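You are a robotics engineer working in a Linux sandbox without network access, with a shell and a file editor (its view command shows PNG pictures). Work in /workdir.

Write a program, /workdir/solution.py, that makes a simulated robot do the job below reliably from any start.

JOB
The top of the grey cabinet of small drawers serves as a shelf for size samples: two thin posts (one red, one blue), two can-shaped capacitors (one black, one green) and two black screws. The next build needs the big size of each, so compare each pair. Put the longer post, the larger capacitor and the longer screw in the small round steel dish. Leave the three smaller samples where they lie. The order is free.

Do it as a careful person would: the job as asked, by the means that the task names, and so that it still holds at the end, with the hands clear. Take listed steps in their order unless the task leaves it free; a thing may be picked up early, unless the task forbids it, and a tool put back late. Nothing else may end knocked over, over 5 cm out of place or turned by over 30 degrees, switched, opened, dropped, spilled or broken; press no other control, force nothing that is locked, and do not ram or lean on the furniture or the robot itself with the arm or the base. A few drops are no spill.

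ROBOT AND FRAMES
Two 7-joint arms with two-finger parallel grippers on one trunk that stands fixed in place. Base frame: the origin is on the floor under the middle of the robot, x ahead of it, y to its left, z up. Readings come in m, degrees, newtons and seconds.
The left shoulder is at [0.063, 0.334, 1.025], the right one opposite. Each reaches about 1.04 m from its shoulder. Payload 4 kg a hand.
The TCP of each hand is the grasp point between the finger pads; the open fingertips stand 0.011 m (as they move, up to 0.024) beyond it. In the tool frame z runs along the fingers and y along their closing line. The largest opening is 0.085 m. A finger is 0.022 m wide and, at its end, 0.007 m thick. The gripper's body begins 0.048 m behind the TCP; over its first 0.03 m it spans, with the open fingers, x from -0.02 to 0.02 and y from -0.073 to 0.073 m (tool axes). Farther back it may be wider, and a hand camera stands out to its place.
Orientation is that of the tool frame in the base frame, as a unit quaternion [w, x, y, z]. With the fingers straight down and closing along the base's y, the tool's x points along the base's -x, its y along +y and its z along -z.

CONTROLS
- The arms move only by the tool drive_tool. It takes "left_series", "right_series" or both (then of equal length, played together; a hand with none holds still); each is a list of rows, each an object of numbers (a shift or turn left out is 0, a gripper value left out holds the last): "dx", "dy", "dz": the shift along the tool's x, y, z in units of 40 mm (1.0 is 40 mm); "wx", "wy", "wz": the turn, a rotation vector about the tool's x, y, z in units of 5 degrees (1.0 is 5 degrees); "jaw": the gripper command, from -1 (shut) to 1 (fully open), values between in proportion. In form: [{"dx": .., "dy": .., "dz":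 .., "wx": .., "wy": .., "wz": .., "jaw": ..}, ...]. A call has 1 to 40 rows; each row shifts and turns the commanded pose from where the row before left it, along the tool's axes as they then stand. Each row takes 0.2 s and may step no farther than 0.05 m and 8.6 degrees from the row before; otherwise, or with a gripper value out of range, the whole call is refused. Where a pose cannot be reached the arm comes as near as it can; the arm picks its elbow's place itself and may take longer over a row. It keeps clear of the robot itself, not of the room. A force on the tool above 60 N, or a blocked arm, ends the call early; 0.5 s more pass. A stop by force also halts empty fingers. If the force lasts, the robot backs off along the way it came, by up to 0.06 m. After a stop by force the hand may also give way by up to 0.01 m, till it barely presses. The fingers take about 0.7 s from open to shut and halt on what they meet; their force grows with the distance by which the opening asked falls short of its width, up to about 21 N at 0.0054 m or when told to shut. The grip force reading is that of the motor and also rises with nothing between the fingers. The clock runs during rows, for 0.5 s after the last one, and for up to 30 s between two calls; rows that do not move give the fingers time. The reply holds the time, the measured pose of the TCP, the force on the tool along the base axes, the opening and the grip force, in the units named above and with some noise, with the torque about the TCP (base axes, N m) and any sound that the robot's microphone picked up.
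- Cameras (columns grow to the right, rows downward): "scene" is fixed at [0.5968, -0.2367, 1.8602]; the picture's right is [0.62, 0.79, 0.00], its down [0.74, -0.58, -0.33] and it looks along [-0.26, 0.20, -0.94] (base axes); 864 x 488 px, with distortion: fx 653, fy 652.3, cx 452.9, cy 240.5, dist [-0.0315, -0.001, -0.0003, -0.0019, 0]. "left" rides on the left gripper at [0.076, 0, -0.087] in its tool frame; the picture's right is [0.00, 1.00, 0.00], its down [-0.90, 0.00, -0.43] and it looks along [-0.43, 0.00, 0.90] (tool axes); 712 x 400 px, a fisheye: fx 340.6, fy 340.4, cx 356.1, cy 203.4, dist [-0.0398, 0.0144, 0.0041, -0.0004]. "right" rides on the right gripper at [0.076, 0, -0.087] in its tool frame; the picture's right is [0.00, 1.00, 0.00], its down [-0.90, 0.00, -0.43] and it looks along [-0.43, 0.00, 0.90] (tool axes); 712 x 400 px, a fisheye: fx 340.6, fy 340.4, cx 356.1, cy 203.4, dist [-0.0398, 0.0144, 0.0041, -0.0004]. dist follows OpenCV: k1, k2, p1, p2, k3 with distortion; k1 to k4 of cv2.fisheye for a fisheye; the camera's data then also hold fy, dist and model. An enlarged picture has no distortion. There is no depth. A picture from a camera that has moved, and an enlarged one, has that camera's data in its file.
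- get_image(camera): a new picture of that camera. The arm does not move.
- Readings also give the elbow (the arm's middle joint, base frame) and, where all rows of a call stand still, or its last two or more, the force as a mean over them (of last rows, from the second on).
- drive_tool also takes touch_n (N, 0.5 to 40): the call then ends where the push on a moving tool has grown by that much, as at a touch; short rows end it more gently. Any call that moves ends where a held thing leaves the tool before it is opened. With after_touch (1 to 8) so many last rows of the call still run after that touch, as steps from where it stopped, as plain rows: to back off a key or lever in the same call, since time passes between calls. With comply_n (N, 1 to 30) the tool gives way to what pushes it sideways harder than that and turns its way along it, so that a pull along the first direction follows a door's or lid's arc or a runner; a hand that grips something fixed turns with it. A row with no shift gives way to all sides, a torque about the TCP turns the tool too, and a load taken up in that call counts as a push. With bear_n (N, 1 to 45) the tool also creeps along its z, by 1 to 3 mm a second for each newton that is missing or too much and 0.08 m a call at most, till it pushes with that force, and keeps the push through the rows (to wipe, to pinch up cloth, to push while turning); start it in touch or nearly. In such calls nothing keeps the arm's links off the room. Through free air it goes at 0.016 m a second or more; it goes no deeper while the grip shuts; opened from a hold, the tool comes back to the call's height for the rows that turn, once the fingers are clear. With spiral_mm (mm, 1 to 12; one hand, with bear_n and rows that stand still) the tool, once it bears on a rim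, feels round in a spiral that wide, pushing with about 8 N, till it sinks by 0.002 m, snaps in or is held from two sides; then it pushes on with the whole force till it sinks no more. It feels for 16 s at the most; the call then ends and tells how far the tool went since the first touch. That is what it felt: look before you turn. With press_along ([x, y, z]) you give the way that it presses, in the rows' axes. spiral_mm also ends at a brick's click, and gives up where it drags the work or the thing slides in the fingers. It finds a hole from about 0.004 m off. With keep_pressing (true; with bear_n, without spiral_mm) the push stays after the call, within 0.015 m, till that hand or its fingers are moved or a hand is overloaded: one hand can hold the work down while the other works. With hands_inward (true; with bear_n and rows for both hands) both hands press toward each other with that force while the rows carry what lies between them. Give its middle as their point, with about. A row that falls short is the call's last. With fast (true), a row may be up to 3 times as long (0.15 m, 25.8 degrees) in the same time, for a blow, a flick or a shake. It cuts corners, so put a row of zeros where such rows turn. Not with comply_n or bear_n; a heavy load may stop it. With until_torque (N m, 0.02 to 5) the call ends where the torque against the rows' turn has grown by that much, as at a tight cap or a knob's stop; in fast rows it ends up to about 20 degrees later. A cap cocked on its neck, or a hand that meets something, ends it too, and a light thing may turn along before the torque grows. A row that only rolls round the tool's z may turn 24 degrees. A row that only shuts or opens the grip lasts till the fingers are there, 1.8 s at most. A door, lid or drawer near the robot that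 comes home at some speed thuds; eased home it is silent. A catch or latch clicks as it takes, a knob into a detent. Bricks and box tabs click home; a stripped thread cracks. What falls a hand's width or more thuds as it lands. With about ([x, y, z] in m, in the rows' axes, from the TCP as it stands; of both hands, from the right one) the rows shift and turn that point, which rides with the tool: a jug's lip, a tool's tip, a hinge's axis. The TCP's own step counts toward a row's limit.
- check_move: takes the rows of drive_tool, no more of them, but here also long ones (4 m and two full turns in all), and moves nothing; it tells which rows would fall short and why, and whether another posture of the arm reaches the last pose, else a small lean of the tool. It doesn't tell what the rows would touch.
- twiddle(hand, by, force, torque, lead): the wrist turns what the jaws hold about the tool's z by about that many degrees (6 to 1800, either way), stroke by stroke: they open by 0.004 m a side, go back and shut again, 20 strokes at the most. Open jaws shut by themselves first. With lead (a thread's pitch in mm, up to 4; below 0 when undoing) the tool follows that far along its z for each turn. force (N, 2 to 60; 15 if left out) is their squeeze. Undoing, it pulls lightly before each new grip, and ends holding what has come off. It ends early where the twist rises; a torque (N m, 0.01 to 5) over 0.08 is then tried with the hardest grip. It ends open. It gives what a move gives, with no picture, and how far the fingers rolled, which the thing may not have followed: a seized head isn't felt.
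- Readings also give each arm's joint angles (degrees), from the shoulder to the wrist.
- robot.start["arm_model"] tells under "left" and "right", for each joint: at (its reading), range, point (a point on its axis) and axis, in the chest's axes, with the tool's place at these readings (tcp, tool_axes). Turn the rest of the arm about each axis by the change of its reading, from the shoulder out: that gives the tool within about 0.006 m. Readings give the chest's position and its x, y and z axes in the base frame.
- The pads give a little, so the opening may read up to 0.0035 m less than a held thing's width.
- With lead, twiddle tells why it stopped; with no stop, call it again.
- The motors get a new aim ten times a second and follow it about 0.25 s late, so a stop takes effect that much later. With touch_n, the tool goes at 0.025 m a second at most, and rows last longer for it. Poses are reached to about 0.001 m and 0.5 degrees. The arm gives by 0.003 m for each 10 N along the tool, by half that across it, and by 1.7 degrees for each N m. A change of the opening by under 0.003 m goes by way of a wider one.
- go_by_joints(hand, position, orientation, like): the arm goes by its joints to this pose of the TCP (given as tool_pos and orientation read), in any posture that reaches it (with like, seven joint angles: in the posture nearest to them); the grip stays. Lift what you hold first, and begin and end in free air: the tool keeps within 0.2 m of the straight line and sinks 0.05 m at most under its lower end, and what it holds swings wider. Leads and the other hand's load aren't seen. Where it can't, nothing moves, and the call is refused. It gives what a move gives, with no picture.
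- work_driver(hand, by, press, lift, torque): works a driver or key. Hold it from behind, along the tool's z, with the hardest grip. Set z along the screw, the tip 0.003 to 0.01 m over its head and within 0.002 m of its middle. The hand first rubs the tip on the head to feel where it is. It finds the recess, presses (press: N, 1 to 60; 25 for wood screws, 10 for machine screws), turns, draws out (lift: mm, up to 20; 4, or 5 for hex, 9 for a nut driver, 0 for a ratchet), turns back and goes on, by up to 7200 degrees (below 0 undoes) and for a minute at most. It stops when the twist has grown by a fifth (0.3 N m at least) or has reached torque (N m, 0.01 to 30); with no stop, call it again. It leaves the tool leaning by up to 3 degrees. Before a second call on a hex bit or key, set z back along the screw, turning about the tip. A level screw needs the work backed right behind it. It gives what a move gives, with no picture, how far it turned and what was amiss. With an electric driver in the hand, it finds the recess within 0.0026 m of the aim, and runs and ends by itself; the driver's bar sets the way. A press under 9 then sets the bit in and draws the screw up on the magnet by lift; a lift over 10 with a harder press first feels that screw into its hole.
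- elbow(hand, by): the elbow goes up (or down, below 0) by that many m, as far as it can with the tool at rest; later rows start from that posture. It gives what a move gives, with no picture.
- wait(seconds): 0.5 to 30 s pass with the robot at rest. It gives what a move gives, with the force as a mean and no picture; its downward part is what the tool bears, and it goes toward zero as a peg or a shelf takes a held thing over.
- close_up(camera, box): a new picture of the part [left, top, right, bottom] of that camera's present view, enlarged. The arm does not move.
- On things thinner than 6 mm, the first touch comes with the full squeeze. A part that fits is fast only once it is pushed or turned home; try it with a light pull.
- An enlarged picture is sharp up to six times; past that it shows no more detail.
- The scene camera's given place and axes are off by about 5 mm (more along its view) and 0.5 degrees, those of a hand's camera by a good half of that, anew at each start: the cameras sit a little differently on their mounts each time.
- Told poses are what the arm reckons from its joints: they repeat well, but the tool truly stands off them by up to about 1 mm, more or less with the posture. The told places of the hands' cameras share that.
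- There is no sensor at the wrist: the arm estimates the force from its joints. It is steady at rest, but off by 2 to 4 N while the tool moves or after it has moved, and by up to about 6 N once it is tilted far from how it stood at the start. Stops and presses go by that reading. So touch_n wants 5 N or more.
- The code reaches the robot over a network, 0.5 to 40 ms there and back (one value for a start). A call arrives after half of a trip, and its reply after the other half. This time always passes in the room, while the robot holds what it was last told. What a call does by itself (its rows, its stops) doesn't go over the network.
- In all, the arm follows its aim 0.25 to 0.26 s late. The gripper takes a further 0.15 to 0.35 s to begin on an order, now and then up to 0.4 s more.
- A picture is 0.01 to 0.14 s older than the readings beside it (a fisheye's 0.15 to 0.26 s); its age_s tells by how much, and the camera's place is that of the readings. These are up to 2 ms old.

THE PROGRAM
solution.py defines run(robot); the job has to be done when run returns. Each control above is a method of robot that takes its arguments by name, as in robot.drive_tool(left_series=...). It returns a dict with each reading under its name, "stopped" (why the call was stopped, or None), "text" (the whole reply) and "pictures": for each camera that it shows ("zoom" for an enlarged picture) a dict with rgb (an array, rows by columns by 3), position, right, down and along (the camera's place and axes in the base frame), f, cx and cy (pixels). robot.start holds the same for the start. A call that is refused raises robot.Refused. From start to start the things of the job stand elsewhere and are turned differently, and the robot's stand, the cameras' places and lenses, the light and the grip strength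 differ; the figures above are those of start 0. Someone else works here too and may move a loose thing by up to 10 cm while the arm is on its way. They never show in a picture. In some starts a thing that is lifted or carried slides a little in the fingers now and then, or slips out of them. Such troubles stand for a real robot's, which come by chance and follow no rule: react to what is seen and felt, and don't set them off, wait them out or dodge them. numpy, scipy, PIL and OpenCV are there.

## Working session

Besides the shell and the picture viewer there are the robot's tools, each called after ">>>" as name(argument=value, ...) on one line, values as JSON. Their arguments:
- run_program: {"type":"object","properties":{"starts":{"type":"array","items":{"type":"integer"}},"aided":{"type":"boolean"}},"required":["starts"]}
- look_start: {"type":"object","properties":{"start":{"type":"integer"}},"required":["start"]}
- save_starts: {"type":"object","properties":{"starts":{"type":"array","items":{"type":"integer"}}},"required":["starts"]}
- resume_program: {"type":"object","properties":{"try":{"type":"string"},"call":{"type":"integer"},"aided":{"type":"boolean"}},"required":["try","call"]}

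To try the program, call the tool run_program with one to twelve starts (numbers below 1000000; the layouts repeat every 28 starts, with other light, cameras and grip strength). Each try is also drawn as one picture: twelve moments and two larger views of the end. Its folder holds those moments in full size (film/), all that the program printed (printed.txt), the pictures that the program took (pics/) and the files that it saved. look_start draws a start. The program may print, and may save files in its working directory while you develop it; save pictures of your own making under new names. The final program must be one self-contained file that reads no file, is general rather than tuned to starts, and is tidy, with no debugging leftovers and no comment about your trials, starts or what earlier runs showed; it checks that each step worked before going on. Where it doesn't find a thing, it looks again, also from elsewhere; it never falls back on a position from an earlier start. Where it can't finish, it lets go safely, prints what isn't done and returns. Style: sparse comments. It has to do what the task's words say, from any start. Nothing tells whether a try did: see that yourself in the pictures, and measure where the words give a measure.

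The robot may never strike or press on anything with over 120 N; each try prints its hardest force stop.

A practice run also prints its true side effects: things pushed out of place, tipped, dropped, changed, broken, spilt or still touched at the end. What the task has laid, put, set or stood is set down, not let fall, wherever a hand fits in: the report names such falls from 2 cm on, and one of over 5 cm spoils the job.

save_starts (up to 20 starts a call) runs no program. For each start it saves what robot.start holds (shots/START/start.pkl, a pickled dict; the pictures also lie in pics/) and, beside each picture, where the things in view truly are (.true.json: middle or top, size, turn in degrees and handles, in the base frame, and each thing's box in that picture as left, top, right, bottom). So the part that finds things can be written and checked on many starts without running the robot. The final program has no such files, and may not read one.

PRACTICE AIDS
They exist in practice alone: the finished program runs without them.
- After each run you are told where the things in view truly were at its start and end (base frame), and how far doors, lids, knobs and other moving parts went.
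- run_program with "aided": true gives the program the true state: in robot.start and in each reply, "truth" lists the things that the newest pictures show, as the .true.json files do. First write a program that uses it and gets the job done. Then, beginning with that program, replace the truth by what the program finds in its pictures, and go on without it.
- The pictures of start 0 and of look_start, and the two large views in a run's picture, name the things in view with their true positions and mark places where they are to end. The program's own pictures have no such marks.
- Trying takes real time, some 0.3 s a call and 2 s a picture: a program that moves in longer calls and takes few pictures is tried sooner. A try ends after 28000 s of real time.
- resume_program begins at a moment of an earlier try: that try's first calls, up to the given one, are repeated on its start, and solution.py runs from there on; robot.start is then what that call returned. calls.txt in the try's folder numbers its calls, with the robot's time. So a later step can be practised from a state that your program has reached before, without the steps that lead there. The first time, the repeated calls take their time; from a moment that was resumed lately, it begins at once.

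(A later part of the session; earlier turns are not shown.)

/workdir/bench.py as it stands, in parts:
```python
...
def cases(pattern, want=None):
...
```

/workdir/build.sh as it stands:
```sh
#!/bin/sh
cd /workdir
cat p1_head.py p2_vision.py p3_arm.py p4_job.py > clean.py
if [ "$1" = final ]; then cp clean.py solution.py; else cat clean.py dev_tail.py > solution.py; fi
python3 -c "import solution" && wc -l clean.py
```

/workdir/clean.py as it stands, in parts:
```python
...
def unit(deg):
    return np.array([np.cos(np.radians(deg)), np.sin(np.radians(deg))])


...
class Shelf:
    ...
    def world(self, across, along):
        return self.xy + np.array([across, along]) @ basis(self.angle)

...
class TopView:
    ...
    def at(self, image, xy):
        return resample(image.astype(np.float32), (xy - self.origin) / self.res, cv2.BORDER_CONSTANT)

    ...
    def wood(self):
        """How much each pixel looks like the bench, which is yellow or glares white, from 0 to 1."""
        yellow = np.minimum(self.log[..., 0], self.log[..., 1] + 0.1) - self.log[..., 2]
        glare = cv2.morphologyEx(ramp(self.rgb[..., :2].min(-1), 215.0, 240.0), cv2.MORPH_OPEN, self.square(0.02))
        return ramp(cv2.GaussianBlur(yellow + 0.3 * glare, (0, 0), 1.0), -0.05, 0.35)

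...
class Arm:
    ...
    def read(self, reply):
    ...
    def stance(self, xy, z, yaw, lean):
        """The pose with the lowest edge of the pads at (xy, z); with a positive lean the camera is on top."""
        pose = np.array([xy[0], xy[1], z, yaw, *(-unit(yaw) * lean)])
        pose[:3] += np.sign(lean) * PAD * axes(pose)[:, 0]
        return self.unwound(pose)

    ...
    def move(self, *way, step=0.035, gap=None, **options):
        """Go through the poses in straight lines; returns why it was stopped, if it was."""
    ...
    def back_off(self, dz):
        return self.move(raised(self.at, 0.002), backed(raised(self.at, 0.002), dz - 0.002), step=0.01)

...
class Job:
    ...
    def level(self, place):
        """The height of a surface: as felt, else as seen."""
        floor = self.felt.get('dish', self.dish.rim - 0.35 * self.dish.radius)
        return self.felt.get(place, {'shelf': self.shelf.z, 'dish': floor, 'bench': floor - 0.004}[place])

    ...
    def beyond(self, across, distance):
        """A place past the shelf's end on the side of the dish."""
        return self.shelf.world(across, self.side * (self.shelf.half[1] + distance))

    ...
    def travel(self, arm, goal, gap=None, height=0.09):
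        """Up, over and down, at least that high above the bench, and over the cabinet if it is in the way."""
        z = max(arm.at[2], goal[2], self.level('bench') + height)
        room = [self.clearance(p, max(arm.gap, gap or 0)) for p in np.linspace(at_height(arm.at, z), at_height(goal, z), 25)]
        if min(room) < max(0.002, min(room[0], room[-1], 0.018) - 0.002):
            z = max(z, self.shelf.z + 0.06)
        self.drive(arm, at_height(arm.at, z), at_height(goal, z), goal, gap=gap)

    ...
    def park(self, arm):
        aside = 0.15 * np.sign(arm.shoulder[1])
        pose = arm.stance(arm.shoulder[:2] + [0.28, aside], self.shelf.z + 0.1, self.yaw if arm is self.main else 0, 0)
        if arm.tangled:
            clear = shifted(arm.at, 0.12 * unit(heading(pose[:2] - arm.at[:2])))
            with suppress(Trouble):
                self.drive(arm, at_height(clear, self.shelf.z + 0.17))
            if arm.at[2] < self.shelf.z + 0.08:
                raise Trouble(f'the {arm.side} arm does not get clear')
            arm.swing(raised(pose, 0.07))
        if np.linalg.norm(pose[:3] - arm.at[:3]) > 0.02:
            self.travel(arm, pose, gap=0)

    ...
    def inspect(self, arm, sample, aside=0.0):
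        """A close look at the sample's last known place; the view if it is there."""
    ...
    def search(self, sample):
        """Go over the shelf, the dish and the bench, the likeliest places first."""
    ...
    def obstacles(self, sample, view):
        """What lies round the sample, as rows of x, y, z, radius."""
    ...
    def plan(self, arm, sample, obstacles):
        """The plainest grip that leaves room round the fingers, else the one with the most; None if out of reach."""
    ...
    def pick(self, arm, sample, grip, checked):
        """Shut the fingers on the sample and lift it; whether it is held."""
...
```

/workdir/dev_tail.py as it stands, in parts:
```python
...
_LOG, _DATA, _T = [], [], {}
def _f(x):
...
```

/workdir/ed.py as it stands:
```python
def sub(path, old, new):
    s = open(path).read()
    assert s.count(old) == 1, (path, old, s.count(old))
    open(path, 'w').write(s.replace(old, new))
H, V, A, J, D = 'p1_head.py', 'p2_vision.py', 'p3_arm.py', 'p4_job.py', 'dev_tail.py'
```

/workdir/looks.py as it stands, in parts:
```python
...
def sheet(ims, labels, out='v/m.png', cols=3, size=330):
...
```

>>> run_program(starts=[37,38,36])

```text
start 37: the program ran to its end; ended at 136 s after 85 calls; force stops 0; side effects: none; picture: runs/017_start37/film.png
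truly, at the start (base frame, m): long standoff middle [0.541, -0.028, 1.053], turned -90.0 degrees; steel parts dish middle [0.532, 0.138, 0.759], turned -110.0 degrees; large capacitor middle [0.542, -0.121, 1.056], turned -90.0 degrees; long screw middle [0.541, -0.224, 1.053], turned -90.0 degrees; ferrite ring middle [0.51, -0.184, 0.983], turned -84.0 degrees; small capacitor middle [0.601, -0.177, 1.054], turned -90.0 degrees; plug cover middle [0.51, -0.29, 0.985], turned -100.0 degrees; FERRITES drawer middle [0.564, -0.199, 0.999], slid to 0.0 (shut 0.0, open 0.125); SPACERS drawer middle [0.564, -0.102, 0.999], slid to 0.0 (shut 0.0, open 0.125); short standoff middle [0.601, -0.08, 1.053], turned -90.0 degrees; short screw middle [0.601, -0.273, 1.053], turned -90.0 degrees; plug cover middle [0.536, -0.288, 0.985], turned -80.0 degrees; PLUG CAPS drawer middle [0.564, -0.296, 0.999], slid to 0.0 (shut 0.0, open 0.125); SKIDS drawer middle [0.564, -0.005, 0.999], slid to 0.0 (shut 0.0, open 0.125); WASHERS drawer middle [0.564, -0.199, 0.926], slid to 0.0 (shut 0.0, open 0.125); CAPS 1000 drawer middle [0.564, -0.102, 0.926], slid to 0.0 (shut 0.0, open 0.125)
truly, at the end (base frame, m): long standoff middle [0.521, 0.137, 0.757], turned -91.0 degrees; steel parts dish middle [0.532, 0.138, 0.759], turned -110.0 degrees; large capacitor middle [0.532, 0.136, 0.76], turned -91.0 degrees; long screw middle [0.548, 0.139, 0.757], turned -89.0 degrees; plug cover middle [0.51, -0.29, 0.985], turned -100.0 degrees; PLUG CAPS drawer middle [0.564, -0.296, 0.999], slid to 0.0 (shut 0.0, open 0.125); short screw middle [0.601, -0.273, 1.053], turned -90.0 degrees; GROMMETS drawer middle [0.564, -0.296, 0.926], slid to 0.0 (shut 0.0, open 0.125); ferrite ring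 middle [0.51, -0.184, 0.983], turned -84.0 degrees; FERRITES drawer middle [0.564, -0.199, 0.999], slid to 0.0 (shut 0.0, open 0.125); small capacitor middle [0.601, -0.177, 1.054], turned -90.0 degrees; POSTS 35 drawer middle [0.564, -0.296, 0.853], slid to 0.0 (shut 0.0, open 0.125); WASHERS drawer middle [0.564, -0.199, 0.926], slid to 0.0 (shut 0.0, open 0.125)
truly, parts that move: FERRITES drawer slides from 0 (shut) to 125 (open) mm: 0 at the start, 0 to 0 on the way, 0 at the end; SPACERS drawer slides from 0 (shut) to 125 (open) mm: 0 at the start, 0 to 0 on the way, 0 at the end; PLUG CAPS drawer slides from 0 (shut) to 125 (open) mm: 0 at the start, 0 to 0 on the way, 0 at the end; SKIDS drawer slides from 0 (shut) to 125 (open) mm: 0 at the start, 0 to 0 on the way, 0 at the end; WASHERS drawer slides from 0 (shut) to 125 (open) mm: 0 at the start, 0 to 0 on the way, 0 at the end; CAPS 1000 drawer slides from 0 (shut) to 125 (open) mm: 0 at the start, 0 to 0 on the way, 0 at the end; CAPS 470 drawer slides from 0 (shut) to 125 (open) mm: 0 at the start, 0 to 0 on the way, 0 at the end; GROMMETS drawer slides from 0 (shut) to 125 (open) mm: 0 at the start, 0 to 0 on the way, 0 at the end
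post: blue 38 mm against red 21 mm
screw: black 33 mm against black 11 mm
capacitor: green 22 mm against black 14 mm
all three are in the dish

start 38: the program ran to its end; ended at 159 s after 99 calls; force stops 0; side effects: none; picture: runs/017_start38/film.png
truly, at the start (base frame, m): long standoff middle [0.441, -0.028, 1.053], turned -90.0 degrees; steel parts dish middle [0.489, 0.226, 0.759], turned 164.0 degrees; large capacitor middle [0.442, -0.121, 1.056], turned -90.0 degrees; long screw middle [0.441, -0.224, 1.053], turned -90.0 degrees; small capacitor middle [0.501, -0.177, 1.054], turned -90.0 degrees; short standoff middle [0.501, -0.08, 1.053], turned -90.0 degrees; landing skid middle [0.41, 0.004, 0.984], turned -91.0 degrees; FERRITES drawer middle [0.464, -0.199, 0.999], slid to 0.0 (shut 0.0, open 0.125); SKIDS drawer middle [0.464, -0.005, 0.999], slid to 0.0 (shut 0.0, open 0.125); SPACERS drawer middle [0.464, -0.102, 0.999], slid to 0.0 (shut 0.0, open 0.125); plug cover middle [0.41, -0.29, 0.985], turned -100.0 degrees; PLUG CAPS drawer middle [0.464, -0.296, 0.999], slid to 0.0 (shut 0.0, open 0.125); WASHERS drawer middle [0.464, -0.199, 0.926], slid to 0.0 (shut 0.0, open 0.125); CAPS 470 drawer middle [0.464, -0.005, 0.926], slid to 0.0 (shut 0.0, open 0.125); CAPS 1000 drawer middle [0.464, -0.102, 0.926], slid to 0.0 (shut 0.0, open 0.125); GROMMETS drawer middle [0.464, -0.296, 0.926], slid to 0.0 (shut 0.0, open 0.125)
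truly, at the end (base frame, m): long standoff middle [0.477, 0.225, 0.757], turned -91.0 degrees; steel parts dish middle [0.489, 0.226, 0.759], turned 164.0 degrees; large capacitor middle [0.49, 0.225, 0.76], turned -90.0 degrees; long screw middle [0.501, 0.226, 0.757], turned -89.0 degrees; PLUG CAPS drawer middle [0.464, -0.296, 0.999], slid to 0.0 (shut 0.0, open 0.125); short screw middle [0.501, -0.273, 1.053], turned -90.0 degrees; GROMMETS drawer middle [0.464, -0.296, 0.926], slid to 0.0 (shut 0.0, open 0.125); FERRITES drawer middle [0.464, -0.199, 0.999], slid to 0.0 (shut 0.0, open 0.125); small capacitor middle [0.501, -0.177, 1.054], turned -90.0 degrees; POSTS 35 drawer middle [0.464, -0.296, 0.853], slid to 0.0 (shut 0.0, open 0.125); WASHERS drawer middle [0.464, -0.199, 0.926], slid to 0.0 (shut 0.0, open 0.125); SPACERS drawer middle [0.464, -0.102, 0.999], slid to 0.0 (shut 0.0, open 0.125); POSTS 20 drawer middle [0.464, -0.199, 0.853], slid to 0.0 (shut 0.0, open 0.125)
truly, parts that move: FERRITES drawer slides from 0 (shut) to 125 (open) mm: 0 at the start, 0 to 0 on the way, 0 at the end; SKIDS drawer slides from 0 (shut) to 125 (open) mm: 0 at the start, 0 to 0 on the way, 0 at the end; SPACERS drawer slides from 0 (shut) to 125 (open) mm: 0 at the start, 0 to 0 on the way, 0 at the end; PLUG CAPS drawer slides from 0 (shut) to 125 (open) mm: 0 at the start, 0 to 0 on the way, 0 at the end; WASHERS drawer slides from 0 (shut) to 125 (open) mm: 0 at the start, 0 to 0 on the way, 0 at the end; CAPS 470 drawer slides from 0 (shut) to 125 (open) mm: 0 at the start, 0 to 0 on the way, 0 at the end; CAPS 1000 drawer slides from 0 (shut) to 125 (open) mm: 0 at the start, 0 to 0 on the way, 0 at the end; GROMMETS drawer slides from 0 (shut) to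 125 (open) mm: 0 at the start, 0 to 0 on the way, 0 at the end
post: blue 37 mm against red 21 mm
screw: black 33 mm against black 12 mm
capacitor: green 23 mm against black 14 mm
all three are in the dish

start 36: the program ran to its end; ended at 152 s after 94 calls; force stops 0; side effects: none; picture: runs/017_start36/film.png
truly, at the start (base frame, m): long standoff middle [0.491, -0.028, 1.053], turned -90.0 degrees; steel parts dish middle [0.491, 0.297, 0.759], turned -138.0 degrees; large capacitor middle [0.492, -0.121, 1.056], turned -90.0 degrees; long screw middle [0.491, -0.224, 1.053], turned -90.0 degrees; ferrite ring middle [0.46, -0.184, 0.983], turned -84.0 degrees; small capacitor middle [0.551, -0.177, 1.054], turned -90.0 degrees; short standoff middle [0.551, -0.08, 1.053], turned -90.0 degrees; FERRITES drawer middle [0.514, -0.199, 0.999], slid to 0.0 (shut 0.0, open 0.125); SPACERS drawer middle [0.514, -0.102, 0.999], slid to 0.0 (shut 0.0, open 0.125); plug cover middle [0.46, -0.29, 0.985], turned -100.0 degrees; landing skid middle [0.46, 0.004, 0.984], turned -91.0 degrees; PLUG CAPS drawer middle [0.514, -0.296, 0.999], slid to 0.0 (shut 0.0, open 0.125); SKIDS drawer middle [0.514, -0.005, 0.999], slid to 0.0 (shut 0.0, open 0.125); WASHERS drawer middle [0.514, -0.199, 0.926], slid to 0.0 (shut 0.0, open 0.125); CAPS 1000 drawer middle [0.514, -0.102, 0.926], slid to 0.0 (shut 0.0, open 0.125); small parts cabinet middle [0.52, -0.15, 0.9], turned -90.0 degrees
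truly, at the end (base frame, m): long standoff middle [0.483, 0.296, 0.757], turned -90.0 degrees; steel parts dish middle [0.492, 0.297, 0.759], turned -138.0 degrees; large capacitor middle [0.493, 0.295, 0.76], turned -90.0 degrees; long screw middle [0.504, 0.295, 0.757], turned -89.0 degrees; plug cover middle [0.46, -0.29, 0.985], turned -100.0 degrees; PLUG CAPS drawer middle [0.514, -0.296, 0.999], slid to 0.0 (shut 0.0, open 0.125); short screw middle [0.551, -0.273, 1.053], turned -90.0 degrees; GROMMETS drawer middle [0.514, -0.296, 0.926], slid to 0.0 (shut 0.0, open 0.125); ferrite ring middle [0.46, -0.184, 0.983], turned -84.0 degrees; FERRITES drawer middle [0.514, -0.199, 0.999], slid to 0.0 (shut 0.0, open 0.125); small capacitor middle [0.551, -0.177, 1.054], turned -90.0 degrees; POSTS 35 drawer middle [0.514, -0.296, 0.853], slid to 0.0 (shut 0.0, open 0.125); WASHERS drawer middle [0.514, -0.199, 0.926], slid to 0.0 (shut 0.0, open 0.125)
truly, parts that move: FERRITES drawer slides from 0 (shut) to 125 (open) mm: 0 at the start, 0 to 0 on the way, 0 at the end; SPACERS drawer slides from 0 (shut) to 125 (open) mm: 0 at the start, 0 to 0 on the way, 0 at the end; PLUG CAPS drawer slides from 0 (shut) to 125 (open) mm: 0 at the start, 0 to 0 on the way, 0 at the end; SKIDS drawer slides from 0 (shut) to 125 (open) mm: 0 at the start, 0 to 0 on the way, 0 at the end; WASHERS drawer slides from 0 (shut) to 125 (open) mm: 0 at the start, 0 to 0 on the way, 0 at the end; CAPS 1000 drawer slides from 0 (shut) to 125 (open) mm: 0 at the start, 0 to 0 on the way, 0 at the end; CAPS 470 drawer slides from 0 (shut) to 125 (open) mm: 0 at the start, 0 to 0 on the way, 0 at the end; GROMMETS drawer slides from 0 (shut) to 125 (open) mm: 0 at the start, 0 to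 0 on the way, 0 at the end
post: blue 37 mm against red 21 mm
screw: black 32 mm against black 11 mm
capacitor: green 22 mm against black 14 mm
all three are in the dish
```

```bash
cd /workdir && python3 stats.py 017 && grep -h "^sight" runs/017_start37/log.txt | head -4 | cut -c1-140; grep -h heard runs/017_start3*/log.txt | sed 's/err.*gap/gap/' | cut -c1-220
```

```text
017_start36 l:pos@s miss search l:pos@s | l:scr@s | l:cap@s | all three are in the dish
017_start37 l:pos@s | l:scr@s | l:cap@s | all three are in the dish
017_start38 l:pos@s | l:scr@s miss l:scr@s miss l:scr@s | l:cap@s | all three are in the dish
sight [left <post shelf [0.5403, -0.0298] 90> shelf [0.5408, -0.0285] 0.0700] -> view
sight [left <post shelf [0.5404, -0.0291] 90> shelf [0.5403, -0.0298] 0.0400] -> view
sight [left <post shelf [0.5408, -0.0285] 90> shelf [0.5404, -0.0291] 0.0400] -> view
sight [left <post dish [0.5212, 0.1348] 88> dish [0.5319, 0.1354] 0.0450] -> view
```

```bash
cd /workdir && python3 - <<'E'
from ed import *
sub(J,'''        pose = arm.stance(arm.shoulder[:2] + [0.28, aside], self.shelf.z + 0.1, self.yaw if arm is self.main else 0, 0)
''','''        pose = arm.stance(arm.shoulder[:2] + [0.28, aside], self.shelf.z + 0.1, self.yaw if arm is self.main else 0, 0)
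        if arm.at[2] < self.level('bench') + 0.025:
            with suppress(Trouble):
                arm.back_off(0.025)
''')
E
cat > drop_tail.py <<'E'


# practice only: drop the wanted samples on awkward places, then let the job go on
import os as _os
_gb = Job.get_bearings
def _bearings(self):
    _gb(self)
    rng, arm, shelf = np.random.default_rng(int.from_bytes(_os.urandom(4), 'little')), self.main, self.shelf
    for s, zone in zip(self.wanted, rng.permutation(ZONES)):
        if zone == 'none': continue
        for _ in range(4):
            view = self.inspect(arm, s) or self.search(s)
            grip = self.plan(arm, s, self.obstacles(s, view))
            if self.pick(arm, s, grip, True): break
        yaw = -90
        if zone == 'front':
            xy = shelf.world(-shelf.half[0] - rng.uniform(0.024, 0.045), rng.uniform(-0.15, 0.15))
        elif zone == 'wall':
            xy, yaw = self.beyond(rng.uniform(-0.06, 0.06), rng.uniform(0.02, 0.05)), rng.uniform(-130, 30)
        elif zone == 'dish':
            xy, yaw = self.dish.xy + unit(rng.uniform(0, 360)) * rng.uniform(0.055, 0.075), rng.uniform(-130, 30)
        else:
            xy, yaw = self.beyond(rng.uniform(-0.1, 0.1), rng.uniform(0.06, 0.25)), rng.uniform(-130, 30)
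        self.travel(arm, arm.stance(xy, shelf.z + 0.03, yaw, 25))
        arm.move(gap=0.03); self.load = None
        _LOG.append(f'DROP {s.name} {zone} {_f(xy)} {yaw:.0f}'); print(_LOG[-1])
Job.get_bearings = _bearings
E
./build.sh; cat clean.py dev_tail.py drop_tail.py > solution.py; echo "ZONES = ['front', 'front', 'wall']" >> solution.py
cat > ends.py <<'E'
import sys, glob
for d in sorted(glob.glob(f'runs/{sys.argv[1]}_start*')): print(d, open(d + '/printed.txt').read()[-400:])
E
```

```text
1150 clean.py
```

>>> run_program(starts=[9,10,5], aided=true)

```text
start 9: the program ran to its end; ended at 440 s after 274 calls; force stops 0; side effects: long standoff was dropped, not set down; large capacitor was dropped, not set down; picture: runs/018_start9/film.png
truly, at the start (base frame, m): long standoff middle [0.541, -0.028, 1.053], turned -90.0 degrees; steel parts dish middle [0.532, 0.138, 0.759], turned -110.0 degrees; large capacitor middle [0.542, -0.121, 1.056], turned -90.0 degrees; long screw middle [0.541, -0.224, 1.053], turned -90.0 degrees; landing skid middle [0.536, 0.013, 0.984], turned -86.0 degrees; SKIDS drawer middle [0.564, -0.005, 0.999], slid to 0.0 (shut 0.0, open 0.125); ferrite ring middle [0.51, -0.184, 0.983], turned -84.0 degrees; short standoff middle [0.601, -0.08, 1.053], turned -90.0 degrees; small capacitor middle [0.601, -0.177, 1.054], turned -90.0 degrees; plug cover middle [0.51, -0.29, 0.985], turned -100.0 degrees; SPACERS drawer middle [0.564, -0.102, 0.999], slid to 0.0 (shut 0.0, open 0.125); FERRITES drawer middle [0.564, -0.199, 0.999], slid to 0.0 (shut 0.0, open 0.125); CAPS 470 drawer middle [0.564, -0.005, 0.926], slid to 0.0 (shut 0.0, open 0.125); PLUG CAPS drawer middle [0.564, -0.296, 0.999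], slid to 0.0 (shut 0.0, open 0.125); CAPS 1000 drawer middle [0.564, -0.102, 0.926], slid to 0.0 (shut 0.0, open 0.125); WASHERS drawer middle [0.564, -0.199, 0.926], slid to 0.0 (shut 0.0, open 0.125)
truly, at the end (base frame, m): long standoff middle [0.521, 0.14, 0.757], turned -92.0 degrees; steel parts dish middle [0.533, 0.142, 0.759], turned -111.0 degrees; large capacitor middle [0.532, 0.141, 0.763], turned -2.0 degrees; long screw middle [0.546, 0.144, 0.756], turned -88.0 degrees; plug cover middle [0.51, -0.29, 0.985], turned -100.0 degrees; PLUG CAPS drawer middle [0.564, -0.296, 0.999], slid to 0.0 (shut 0.0, open 0.125); GROMMETS drawer middle [0.564, -0.296, 0.926], slid to 0.0 (shut 0.0, open 0.125); ferrite ring middle [0.51, -0.184, 0.983], turned -84.0 degrees; FERRITES drawer middle [0.564, -0.199, 0.999], slid to 0.0 (shut 0.0, open 0.125); small capacitor middle [0.601, -0.177, 1.054], turned -90.0 degrees; POSTS 35 drawer middle [0.564, -0.296, 0.853], slid to 0.0 (shut 0.0, open 0.125); WASHERS drawer middle [0.564, -0.199, 0.926], slid to 0.0 (shut 0.0, open 0.125)
truly, parts that move: SKIDS drawer slides from 0 (shut) to 125 (open) mm: 0 at the start, 0 to 0 on the way, 0 at the end; SPACERS drawer slides from 0 (shut) to 125 (open) mm: 0 at the start, 0 to 0 on the way, 0 at the end; FERRITES drawer slides from 0 (shut) to 125 (open) mm: 0 at the start, 0 to 0 on the way, 0 at the end; CAPS 470 drawer slides from 0 (shut) to 125 (open) mm: 0 at the start, 0 to 0 on the way, 0 at the end; PLUG CAPS drawer slides from 0 (shut) to 125 (open) mm: 0 at the start, 0 to 0 on the way, 0 at the end; CAPS 1000 drawer slides from 0 (shut) to 125 (open) mm: 0 at the start, 0 to 0 on the way, 0 at the end; WASHERS drawer slides from 0 (shut) to 125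 (open) mm: 0 at the start, 0 to 0 on the way, 0 at the end; GROMMETS drawer slides from 0 (shut) to 125 (open) mm: 0 at the start, 0 to 0 on the way, 0 at the end
post: blue 37 mm against red 21 mm
screw: black 32 mm against black 11 mm
capacitor: green 22 mm against black 14 mm
DROP post wall [0.5291, 0.0793] -90
DROP screw front [0.4628, -0.0099] -90
DROP capacitor front [0.4681, -0.1173] -90
the left arm fell short of its aim
the left arm fell short of its aim
not done: no bigger post seen in the dish

start 10: the program ran to its end; ended at 1522 s after 637 calls; force stops 0; side effects: long standoff was dropped, not set down; long screw was dropped, not set down; picture: runs/018_start10/film.png
truly, at the start (base frame, m): long standoff middle [0.441, -0.028, 1.053], turned -90.0 degrees; steel parts dish middle [0.489, 0.226, 0.759], turned 164.0 degrees; large capacitor middle [0.442, -0.121, 1.056], turned -90.0 degrees; long screw middle [0.441, -0.224, 1.053], turned -90.0 degrees; small capacitor middle [0.501, -0.177, 1.054], turned -90.0 degrees; short standoff middle [0.501, -0.08, 1.053], turned -90.0 degrees; FERRITES drawer middle [0.464, -0.199, 0.999], slid to 0.0 (shut 0.0, open 0.125); SPACERS drawer middle [0.464, -0.102, 0.999], slid to 0.0 (shut 0.0, open 0.125); landing skid middle [0.41, 0.004, 0.984], turned -91.0 degrees; short screw middle [0.501, -0.273, 1.053], turned -90.0 degrees; SKIDS drawer middle [0.464, -0.005, 0.999], slid to 0.0 (shut 0.0, open 0.125); plug cover middle [0.41, -0.29, 0.985], turned -100.0 degrees; PLUG CAPS drawer middle [0.464, -0.296, 0.999], slid to 0.0 (shut 0.0, open 0.125); WASHERS drawer middle [0.464, -0.199, 0.926], slid to 0.0 (shut 0.0, open 0.125); CAPS 1000 drawer middle [0.464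, -0.102, 0.926], slid to 0.0 (shut 0.0, open 0.125); CAPS 470 drawer middle [0.464, -0.005, 0.926], slid to 0.0 (shut 0.0, open 0.125)
truly, at the end (base frame, m): long standoff middle [0.364, 0.001, 0.753], turned -90.0 degrees; steel parts dish middle [0.489, 0.226, 0.759], turned 164.0 degrees; large capacitor middle [0.489, 0.224, 0.76], turned -90.0 degrees; long screw middle [0.355, -0.244, 0.753], turned -87.0 degrees; PLUG CAPS drawer middle [0.464, -0.296, 0.999], slid to 0.0 (shut 0.0, open 0.125); short screw middle [0.501, -0.273, 1.053], turned -90.0 degrees; GROMMETS drawer middle [0.464, -0.296, 0.926], slid to 0.0 (shut 0.0, open 0.125); FERRITES drawer middle [0.464, -0.199, 0.999], slid to 0.0 (shut 0.0, open 0.125); small capacitor middle [0.501, -0.177, 1.054], turned -90.0 degrees; POSTS 35 drawer middle [0.464, -0.296, 0.853], slid to 0.0 (shut 0.0, open 0.125); WASHERS drawer middle [0.464, -0.199, 0.926], slid to 0.0 (shut 0.0, open 0.125); SPACERS drawer middle [0.464, -0.102, 0.999], slid to 0.0 (shut 0.0, open 0.125); POSTS 20 drawer middle [0.464, -0.199, 0.853], slid to 0.0 (shut 0.0, open 0.125)
truly, parts that move: FERRITES drawer slides from 0 (shut) to 125 (open) mm: 0 at the start, 0 to 0 on the way, 0 at the end; SPACERS drawer slides from 0 (shut) to 125 (open) mm: 0 at the start, 0 to 0 on the way, 0 at the end; SKIDS drawer slides from 0 (shut) to 125 (open) mm: 0 at the start, 0 to 0 on the way, 0 at the end; PLUG CAPS drawer slides from 0 (shut) to 125 (open) mm: 0 at the start, 0 to 0 on the way, 0 at the end; WASHERS drawer slides from 0 (shut) to 125 (open) mm: 0 at the start, 0 to 0 on the way, 0 at the end; CAPS 1000 drawer slides from 0 (shut) to 125 (open) mm: 0 at the start, 0 to 0 on the way, 0 at the end; CAPS 470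 drawer slides from 0 (shut) to 125 (open) mm: 0 at the start, 0 to 0 on the way, 0 at the end; GROMMETS drawer slides from 0 (shut) to 125 (open) mm: 0 at the start, 0 to 0 on the way, 0 at the end
post: blue 37 mm against red 21 mm
screw: black 32 mm against black 12 mm
capacitor: green 22 mm against black 14 mm
DROP post front [0.3638, 0.0001] -90
DROP screw front [0.3548, -0.2497] -90
DROP capacitor wall [0.5306, 0.0884] -103
the post could not be brought to the dish
the screw could not be brought to the dish
the post could not be brought to the dish
the screw could not be brought to the dish
the post could not be brought to the dish
the screw could not be brought to the dish
not done: no bigger post, screw seen in the dish

start 5: the program ran to its end; ended at 289 s after 151 calls; force stops 0; side effects: long screw was dropped, not set down; large capacitor was dropped, not set down; picture: runs/018_start5/film.png
truly, at the start (base frame, m): long standoff middle [0.491, -0.028, 1.053], turned -90.0 degrees; steel parts dish middle [0.453, 0.249, 0.759], turned 174.0 degrees; large capacitor middle [0.492, -0.121, 1.056], turned -90.0 degrees; long screw middle [0.491, -0.224, 1.053], turned -90.0 degrees; small capacitor middle [0.551, -0.177, 1.054], turned -90.0 degrees; ferrite ring middle [0.46, -0.184, 0.983], turned -84.0 degrees; short standoff middle [0.551, -0.08, 1.053], turned -90.0 degrees; SPACERS drawer middle [0.514, -0.102, 0.999], slid to 0.0 (shut 0.0, open 0.125); FERRITES drawer middle [0.514, -0.199, 0.999], slid to 0.0 (shut 0.0, open 0.125); SKIDS drawer middle [0.514, -0.005, 0.999], slid to 0.0 (shut 0.0, open 0.125); short screw middle [0.551, -0.273, 1.053], turned -90.0 degrees; plug cover middle [0.46, -0.29,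 0.985], turned -100.0 degrees; PLUG CAPS drawer middle [0.514, -0.296, 0.999], slid to 0.0 (shut 0.0, open 0.125); CAPS 1000 drawer middle [0.514, -0.102, 0.926], slid to 0.0 (shut 0.0, open 0.125); WASHERS drawer middle [0.514, -0.199, 0.926], slid to 0.0 (shut 0.0, open 0.125); CAPS 470 drawer middle [0.514, -0.005, 0.926], slid to 0.0 (shut 0.0, open 0.125)
truly, at the end (base frame, m): long standoff middle [0.441, 0.248, 0.757], turned -89.0 degrees; steel parts dish middle [0.453, 0.249, 0.759], turned 175.0 degrees; large capacitor middle [0.41, -0.1, 0.756], turned 77.0 degrees; long screw middle [0.401, -0.063, 0.753], turned -89.0 degrees; plug cover middle [0.46, -0.29, 0.985], turned -100.0 degrees; PLUG CAPS drawer middle [0.514, -0.296, 0.999], slid to 0.0 (shut 0.0, open 0.125); short screw middle [0.551, -0.273, 1.053], turned -90.0 degrees; GROMMETS drawer middle [0.514, -0.296, 0.926], slid to 0.0 (shut 0.0, open 0.125); ferrite ring middle [0.46, -0.184, 0.983], turned -84.0 degrees; FERRITES drawer middle [0.514, -0.199, 0.999], slid to 0.0 (shut 0.0, open 0.125); small capacitor middle [0.551, -0.177, 1.054], turned -90.0 degrees; POSTS 35 drawer middle [0.514, -0.296, 0.853], slid to 0.0 (shut 0.0, open 0.125); WASHERS drawer middle [0.514, -0.199, 0.926], slid to 0.0 (shut 0.0, open 0.125)
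truly, parts that move: SPACERS drawer slides from 0 (shut) to 125 (open) mm: 0 at the start, 0 to 0 on the way, 0 at the end; FERRITES drawer slides from 0 (shut) to 125 (open) mm: 0 at the start, 0 to 0 on the way, 0 at the end; SKIDS drawer slides from 0 (shut) to 125 (open) mm: 0 at the start, 0 to 0 on the way, 0 at the end; PLUG CAPS drawer slides from 0 (shut) to 125 (open) mm: 0 at the start, 0 to 0 on the way, 0 at the end; CAPS 1000 drawer slides from 0 (shut) to 125 (open) mm: 0 at the start, 0 to 0 on the way, 0 at the end; WASHERS drawer slides from 0 (shut) to 125 (open) mm: 0 at the start, 0 to 0 on the way, 0 at the end; CAPS 470 drawer slides from 0 (shut) to 125 (open) mm: 0 at the start, 0 to 0 on the way, 0 at the end; GROMMETS drawer slides from 0 (shut) to 125 (open) mm: 0 at the start, 0 to 0 on the way, 0 at the end
post: blue 37 mm against red 21 mm
screw: black 32 mm against black 11 mm
capacitor: green 22 mm against black 14 mm
DROP post wall [0.4851, 0.0714] -109
DROP screw front [0.4012, -0.0643] -90
DROP capacitor front [0.3985, -0.1393] -90
no hand gets at the screw
no hand gets at the capacitor
no hand gets at the screw
no hand gets at the capacitor
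no hand gets at the screw
no hand gets at the capacitor
not done: no bigger screw, capacitor seen in the dish
```

```bash
cd /workdir && python3 stats.py 018 | cut -c1-700; echo; awk '/DROP capacitor/{f=1} f' runs/018_start10/log.txt | grep -v "^  look" | sed 's/stopped in row//; s/the force on the tool changed by as much as was asked.*/TOUCH/' | cut -c1-190 | awk '/^plan/{n++} n>=1 && n<=2' | head -40
```

```text
018_start5 l:pos@s l:scr@s l:cap@s search l:pos@b[yaw-111 w6 room4.0] | search noplan:scr FAIL | search noplan:cap FAIL | noplan:scr FAIL | noplan:cap FAIL | noplan:scr FAIL | noplan:cap FAIL | not done: no bigger screw, capacitor see
018_start9 l:pos@s l:scr@s LOST(0.47 -0.03 1.09) l:cap@s search l:pos@b[yaw-82 w6 room4.0] | search l:scr@s[yaw-77 w3 room3.9] | search l:cap@b[yaw-175 w22 room4.0] | SHORT search! FAIL | SHORT SHORT search! FAIL | SHORT not done: no bigger post seen in the dis
018_start10 l:pos@s l:scr@s l:cap@s miss search l:cap@s LOST(0.49 0.04 1.09) search l:pos@b[yaw-180 w37 room4.0] miss l:pos@b[yaw-180 w37 room4.0] miss l:pos@b[yaw-180 w37 room4.0] miss l:pos@b[yaw-180 w37 room4.0] miss l:pos@b[yaw-180 w37 room4.0] miss l:pos@b[yaw-180 w37 room4.0] miss l:pos@b[yaw-180 w37 room4.0] miss l:pos@b[yaw-180 w37 room4.0] miss l:pos@b[yaw-180 w37 room4.0] miss l:pos@b[yaw-180 w37 room4.0] miss l:pos@b[yaw-180 w37 room4.0] miss l:pos@b[yaw-180 w37 room4.0] miss l:pos@b[yaw-180 w37 room4.0] miss FAIL | search l:scr@b[yaw-180 w32 room4.0] miss l:scr@b[yaw-180 w32 room4.0] miss l:scr@b[yaw-180 w32 room4.0] miss l:scr@b[yaw-180 w32 room4.0] miss l:scr@b[yaw-180 w32 room

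plan [left <post bench [0.3643, -0.003] 90> arr] -> <grip [0.3744, -0.0031, 0.7528, -180.4602, -34.9989, 0.2811] w0.0374 gap0.0534 room0.0040>
  l t148.6 at [0.358, -0.003, 0.827, -180.24, -34.803, 0.306] err [-0.0, 0.2, -0.8, 0.2, 0.2, 0.0] gap 0.0536 F [0.4, -1.3, 1.1]  
  l t151.6 at [0.358, -0.003, 0.778, -180.961, -35.02, 0.294] err [0.1, 0.4, 0.5, -0.5, -0.0, 0.0] gap 0.0536 F [0.3, -0.9, 0.1]  
sight [left <post bench [0.3597, 0.0033] 89> bench [0.3643, -0.003] 0.0400] -> view
  l t153.6 at [0.342, -0.003, 0.803, -180.841, -35.021, 0.257] err [0.0, -0.2, 0.1, 0.1, -0.0, -0.0] gap 0.0536 F [1.2, -1.2, -2.0]  
pick <post bench [0.3597, 0.0033] 89> -> False felt {'shelf': 1.0504, 'bench': 0.75}
  l t157.9 at [0.26, 0.047, 0.843, -90.0, -0.325, 10.066] err [0.2, -0.9, 0.7, 0.0, -0.3, 0.1] gap 0.0 F [0.5, -2.3, 0.2]  
sight [left <post bench [0.3644, -0.0034] 90> bench [0.3597, 0.0033] 0.0700] -> view
plan [left <post bench [0.3644, -0.0034] 90> arr] -> <grip [0.3744, -0.0034, 0.7528, -180.4049, -34.9991, 0.2473] w0.0374 gap0.0534 room0.0040>
  l t163.7 at [0.358, -0.002, 0.827, -180.36, -34.551, -0.008] err [-0.6, 1.1, -0.5, 0.0, 0.4, -0.3] gap 0.0539 F [0.6, -2.0, -0.5]  
  l t166.6 at [0.358, -0.004, 0.777, -180.24, -35.166, 0.19] err [0.1, -0.5, -0.4, 0.2, -0.2, -0.1] gap 0.0539 F [0.4, -0.4, 1.4]  
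sight [left <post bench [0.3594, 0.0031] 89> bench [0.3644, -0.0034] 0.0400] -> view
  l t168.6 at [0.342, -0.003, 0.802, -180.24, -35.166, 0.19] err [-0.1, 0.3, -0.8, -0.0, 0.0, 0.0] gap 0.0539 F [1.0, -0.5, -2.6]  
pick <post bench [0.3594, 0.0031] 89> -> False felt {'shelf': 1.0504, 'bench': 0.75}
  l t173.0 at [0.26, 0.048, 0.843, -90.081, 0.088, 10.139] err [0.3, 0.2, 0.7, -0.1, 0.1, 0.1] gap 0.0 F [-0.1, -1.4, -0.6]  
sight [left <post bench [0.3648, -0.0033] 90> bench [0.3594, 0.0031] 0.0700] -> view
```

```bash
cd /workdir && grep -h "noplan\|^plan.*None\|^sight.*bench.*view" runs/018_start5/log.txt | cut -c1-150 | tail -8; grep survey_shelf runs/018_start5/log.txt | cut -c1-190;  awk '/DROP capacitor/{f=1} f' runs/018_start9/log.txt | grep -v "^  look" | sed 's/stopped in row//; s/the force on the tool changed by as much as was asked.*/TOUCH/' | grep -v "^  l t.* F \[[^]]*\]  $" | grep -v "see_dish True" | cut -c1-170 | head -70
```

```text
sight [left <screw bench [0.4025, -0.0663] 89> bench [0.4028, -0.0662] 0.0700] -> view
plan [left <screw bench [0.4025, -0.0663] 89> arr] -> None
sight [left <capacitor bench [0.4104, -0.1025] 77> bench [0.411, -0.1025] 0.0700] -> view
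plan [left <capacitor bench [0.4104, -0.1025] 77> arr] -> None
sight [left <screw bench [0.4022, -0.0662] 89> bench [0.4025, -0.0663] 0.0700] -> view
plan [left <screw bench [0.4022, -0.0662] 89> arr] -> None
sight [left <capacitor bench [0.4106, -0.1022] 77> bench [0.4104, -0.1025] 0.0700] -> view
plan [left <capacitor bench [0.4106, -0.1022] 77> arr] -> None
survey_shelf [[0.4876, -0.1244, 1.0582]] True Shelf(xy=array([ 0.51933289, -0.14857614]), half=array([0.081, 0.198]), angle=np.float64(0.5), z=np.float64(1.0474813194846713)) red[0.5497, -0.
DROP capacitor front [0.4681, -0.1173] -90
sight [left <post shelf [0.5406, -0.0307] 90> shelf [0.5406, -0.0307] 0.0700] -> None
sight [left <post shelf [0.5406, -0.0307] 90> shelf [0.5735, -0.0314] 0.1150] -> None
sight [left <post shelf [0.5406, -0.0307] 90> shelf [0.5724, -0.1493] 0.1150] -> None
sight [left <post shelf [0.5406, -0.0307] 90> shelf [0.5714, -0.2673] 0.1150] -> None
sight [left <post bench [0.5278, 0.0689] -81> bench [0.4337, 0.0019] 0.1150] -> view
sight [left <post bench [0.5274, 0.0709] -82> bench [0.5278, 0.0689] 0.0700] -> view
search [<post bench [0.5274, 0.0709] -82>] -> view
  l t110.5 at [0.636, 0.188, 0.754, -90.747, 0.325, 24.827] err [0.3, -0.4, 37.3, -0.2, 0.1, -0.2] gap 0.0 F [-0.4, 1.3, 1.5]  15 (left hand): TOUCH
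sight [left <post bench [0.5272, 0.0713] -82> bench [0.5274, 0.0709] 0.0700] -> view
plan [left <post bench [0.5272, 0.0713] -82> arr] -> <grip [0.5283, 0.0643, 0.7577, -81.8575, -6.3736, 44.5463] w0.0059 gap0.0259 room0.0040>
sight [left <post bench [0.5277, 0.0708] -82> bench [0.5272, 0.0713] 0.0400] -> view
  l t124.9 at [0.529, 0.063, 0.757, -82.185, -6.136, 44.677] err [0.5, -0.5, 21.6, -0.3, 0.2, 0.1] gap 0.026 F [0.1, 1.2, 1.3]  4 (left hand): TOUCH
sight [left <post bench [0.5276, 0.0702] -82> bench [0.5277, 0.0708] 0.0400] -> view
pick <post bench [0.5276, 0.0702] -82> -> True felt {'shelf': 1.0506, 'bench': 0.7503}
  l t136.1 at [0.522, 0.13, 0.762, -90.79, 0.478, 45.255] err [0.3, 0.5, 29.8, -0.3, 0.1, 0.3] gap 0.0052 F [-0.2, 1.4, 0.6]  8 (left hand): TOUCH
over_dish [] -> True
put_in_dish [<post dish [0.5219, 0.1373] -82> <grip [0.5283, 0.0643, 0.7577, -81.8575, -6.3736, 44.5463] w0.0059 gap0.0259 room0.0040>] -> None
sight [left <post dish [0.522, 0.1366] 87> dish [0.5321, 0.1398] 0.0450] -> view
fetch [<post dish [0.522, 0.1366] 87>] -> None
sight [left <screw shelf [0.5405, -0.2263] 89> shelf [0.5405, -0.2263] 0.0700] -> None
sight [left <screw shelf [0.5405, -0.2263] 89> shelf [0.5714, -0.2673] 0.1150] -> None
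sight [left <screw shelf [0.5071, -0.1407] -76> shelf [0.5724, -0.1493] 0.1150] -> view
sight [left <screw shelf [0.5059, -0.1414] -77> shelf [0.5071, -0.1407] 0.0700] -> view
search [<screw shelf [0.5059, -0.1414] -77>] -> view
plan [left <screw shelf [0.5059, -0.1414] -77> arr] -> <grip [0.5078, -0.1492, 1.055, -76.5839, -5.8006, 24.3178] w0.0030 gap0.0230 room0.0039>
sight [left <screw shelf [0.5062, -0.1421] -77> shelf [0.5059, -0.1414] 0.0400] -> view
  l t164.1 at [0.508, -0.15, 1.054, -76.769, -5.711, 24.422] err [-0.1, -0.4, 21.3, -0.2, 0.1, 0.1] gap 0.0229 F [0.1, 1.1, 3.2]  8 (left hand): TOUCH
sight [left <screw shelf [0.5069, -0.1447] -77> shelf [0.5062, -0.1421] 0.0400] -> view
pick <screw shelf [0.5069, -0.1447] -77> -> True felt {'shelf': 1.0506, 'bench': 0.7503, 'dish': 0.7548}
  l t180.1 at [0.545, 0.133, 0.758, -90.249, 0.217, 24.829] err [0.6, -0.2, 20.7, 0.3, -0.0, -0.2] gap 0.0029 F [0.0, 1.4, 0.3]  13 (left hand): TOUCH
over_dish [] -> True
put_in_dish [<screw dish [0.5448, 0.1436] -77> <grip [0.5078, -0.1492, 1.055, -76.5839, -5.8006, 24.3178] w0.0030 gap0.0230 room0.0039>] -> None
sight [left <screw dish [0.5455, 0.142] -90> dish [0.5329, 0.1399] 0.0450] -> view
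fetch [<screw dish [0.5455, 0.142] -90>] -> None
sight [left <capacitor shelf [0.5401, -0.1238] 84> shelf [0.5401, -0.1238] 0.0700] -> None
sight [left <capacitor shelf [0.5401, -0.1238] 84> shelf [0.5724, -0.1493] 0.1150] -> None
sight [left <capacitor shelf [0.5401, -0.1238] 84> shelf [0.5735, -0.0314] 0.1150] -> None
sight [left <capacitor shelf [0.5401, -0.1238] 84> shelf [0.5714, -0.2673] 0.1150] -> None
sight [left <capacitor bench [0.4615, -0.0637] -85> bench [0.4324, -0.1481] 0.1150] -> view
sight [left <capacitor bench [0.4611, -0.0638] -85> bench [0.4615, -0.0637] 0.0700] -> view
search [<capacitor bench [0.4611, -0.0638] -85>] -> view
plan [left <capacitor bench [0.4611, -0.0638] -85> arr] -> <grip [0.4696, -0.0631, 0.7534, -175.0085, -24.9052, -2.1752] w0.0219 gap0.0379 room0.0040>
sight [left <capacitor bench [0.4613, -0.062] -88> bench [0.4611, -0.0638] 0.0400] -> view
  l t219.2 at [0.47, -0.062, 0.753, -175.419, -25.013, -2.041] err [-0.3, -0.5, 21.8, -0.4, -0.1, 0.1] gap 0.038 F [0.6, 0.7, 1.2]  4 (left hand): TOUCH
sight [left <capacitor bench [0.4556, -0.0623] -87> bench [0.4613, -0.062] 0.0400] -> view
pick <capacitor bench [0.4556, -0.0623] -87> -> True felt {'shelf': 1.0506, 'bench': 0.7503, 'dish': 0.7542}
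over_dish [] -> True
put_in_dish [<capacitor dish [0.5337, 0.1519] -87> <grip [0.4696, -0.0631, 0.7534, -175.0085, -24.9052, -2.1752] w0.0219 gap0.0379 room0.0040>] -> None
sight [left <capacitor dish [0.5319, 0.1398] 1> dish [0.5327, 0.1398] 0.0450] -> view
fetch [<capacitor dish [0.5319, 0.1398] 1>] -> None
find_dish [] -> None
sight [left <post dish [0.5226, 0.1366] 87> dish [0.5328, 0.1398] 0.0450] -> None
sight [left <screw dish [0.5452, 0.1425] 90> dish [0.5328, 0.1398] 0.0450] -> view
sight [left <capacitor dish [0.532, 0.1399] 1> dish [0.5328, 0.1398] 0.0450] -> view
sight [left <post dish [0.5227, 0.1369] 87> dish [0.5328, 0.1401] 0.0450] -> None
missing [] -> [<post dish [0.5227, 0.1369] 87>]
sight [left <post dish [0.5229, 0.1368] 87> dish [0.533, 0.14] 0.0450] -> None
sight [left <post dish [0.5226, 0.1367] 87> dish [0.5327, 0.1399] 0.0450] -> None
sight [left <post dish [0.5238, 0.1368] 87> dish [0.5339, 0.1399] 0.0450] -> None
sight [left <post dish [0.5238, 0.1368] 87> bench [0.4849, 0.1294] 0.1150] -> None
sight [left <post dish [0.5238, 0.1368] 87> bench [0.6448, 0.128] 0.1150] -> None
sight [left <post dish [0.5238, 0.1368] 87> bench [0.4862, 0.2894] 0.1150] -> None
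sight [left <post dish [0.5238, 0.1368] 87> bench [0.4337, 0.0019] 0.1150] -> None
sight [left <post dish [0.5238, 0.1368] 87> bench [0.6462, 0.288] 0.1150] -> None
sight [left <post dish [0.5238, 0.1368] 87> bench [0.7748, 0.1269] 0.1150] -> None
sight [left <post dish [0.5238, 0.1368] 87> bench [0.7762, 0.2869] 0.1150] -> None
sight [left <post dish [0.5238, 0.1368] 87> bench [0.4324, -0.1481] 0.1150] -> None
sight [left <post dish [0.5238, 0.1368] 87> bench [0.4876, 0.4494] 0.1150] -> None
move [[0.4879, 0.5556, 1.1553, -90.4982, 0.2721, 25.0037] [0.5744, 0.0737, 1.1553, -90.5, 0.2182, 24.999] [0.5744, 0.0737, 1.1553, -90.5, 0.2182, 24.999]] RAISED Trouble(
```

```bash
cd /workdir && grep -n -B4 -A6 "^move.*RAISED" runs/018_start9/log.txt | cut -c1-260 | head -36; grep -n "reach" runs/018_start9/calls.txt | cut -c1-300 | head; tail -3 runs/018_start9/calls.txt | cut -c1-300
```

```text
278-sight [left <post dish [0.5238, 0.1368] 87> bench [0.4324, -0.1481] 0.1150] -> None
279-  l t285.4 at [0.488, 0.556, 1.035, -90.498, 0.272, 25.004] err [-0.7, 1.1, 0.0, 0.0, 0.1, 0.0] gap 0.0 F [0.8, -0.9, 1.2]  
280-  look #73
281-sight [left <post dish [0.5238, 0.1368] 87> bench [0.4876, 0.4494] 0.1150] -> None
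282:move [[0.4879, 0.5556, 1.1553, -90.4982, 0.2721, 25.0037] [0.5744, 0.0737, 1.1553, -90.5, 0.2182, 24.999] [0.5744, 0.0737, 1.1553, -90.5, 0.2182, 24.999]] RAISED Trouble('the left arm fell short of its aim')
283-search [<post dish [0.5238, 0.1368] 87>] RAISED Trouble('the left arm fell short of its aim')
284-fetch [<post dish [0.5238, 0.1368] 87>] RAISED Trouble('the left arm fell short of its aim')
285:move [[0.3806, 0.5025, 1.2224, -90.4982, 0.2721, 25.0037]] RAISED Trouble('the left arm fell short of its aim')
286-  l t295.0 at [0.344, 0.484, 1.152, -90.648, -0.326, -0.322] err [-0.0, -0.1, -0.1, -0.1, -0.3, -0.3] gap 0.0 F [2.8, 0.8, 0.7]  
287-withdraw [] -> None
288-  l t299.9 at [0.535, 0.206, 0.845, -90.249, 0.381, 24.986] err [0.8, 1.0, 0.5, 0.3, 0.2, -0.0] gap 0.0 F [2.1, 0.1, 0.3]  
289-  look #74
290-see_dish True [0.5327, 0.1398]
291-find_dish [] -> None
--
397-sight [left <post dish [0.5228, 0.1368] 87> bench [0.4876, 0.4494] 0.1150] -> None
398-  l t416.0 at [0.503, 0.074, 1.154, -90.747, 0.325, 24.827] err [-1.0, -0.3, -1.1, -0.2, 0.1, -0.2] gap 0.0 F [0.3, 1.0, -0.9]  
399-  look #113
400-sight [left <post dish [0.5228, 0.1368] 87> shelf [0.5735, -0.0314] 0.1150] -> None
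401:move [[0.5034, 0.074, 1.1542, -90.7468, 0.3251, 24.827] [0.5786, 0.5537, 1.1542, -90.5, 0.2182, 24.999] [0.5786, 0.5537, 1.035, -90.5, 0.2182, 24.999]] RAISED Trouble('the left arm fell short of its aim')
402-search [<post dish [0.5228, 0.1368] 87>] RAISED Trouble('the left arm fell short of its aim')
403-fetch [<post dish [0.5228, 0.1368] 87>] RAISED Trouble('the left arm fell short of its aim')
404:move [[0.4423, 0.4694, 1.2224, -90.3321, -0.1724, 25.0845]] RAISED Trouble('the left arm fell short of its aim')
405-  l t427.5 at [0.344, 0.483, 1.152, -90.648, -0.162, 0.001] err [0.5, -1.1, -0.1, -0.1, -0.2, 0.0] gap 0.0 F [2.5, 1.3, -0.5]  
406-withdraw [] -> None
407-  l t432.4 at [0.533, 0.206, 0.845, -90.415, 0.336, 25.065] err [-0.0, 0.9, 0.1, 0.1, 0.1, 0.1] gap 0.0 F [0.0, 1.2, 0.1]  
408-  look #114
409-see_dish True [0.5328, 0.1398]
410-find_dish [] -> None
272 435.1 s close_up
273 435.1 s close_up
274 440.4 s drive_tool
```

```bash
cd /workdir && cat > dbg.py <<'E'
import bench as B, looks as Lk, clean as C, numpy as np, cv2
ims=[];lab=[];e=[]
for tag,job,v,s,place,old in B.cases('018_start5', lambda s,p,h,o: p=='bench' and h==0.07 and o is not None):
    ims.append(v.rgb); e.append(v.wood()); lab.append(tag)
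    if len(ims)==5: break
Lk.sheet(ims+e,lab*2,cols=5,size=220)
E
python3 dbg.py
```

```text
(no output)
```

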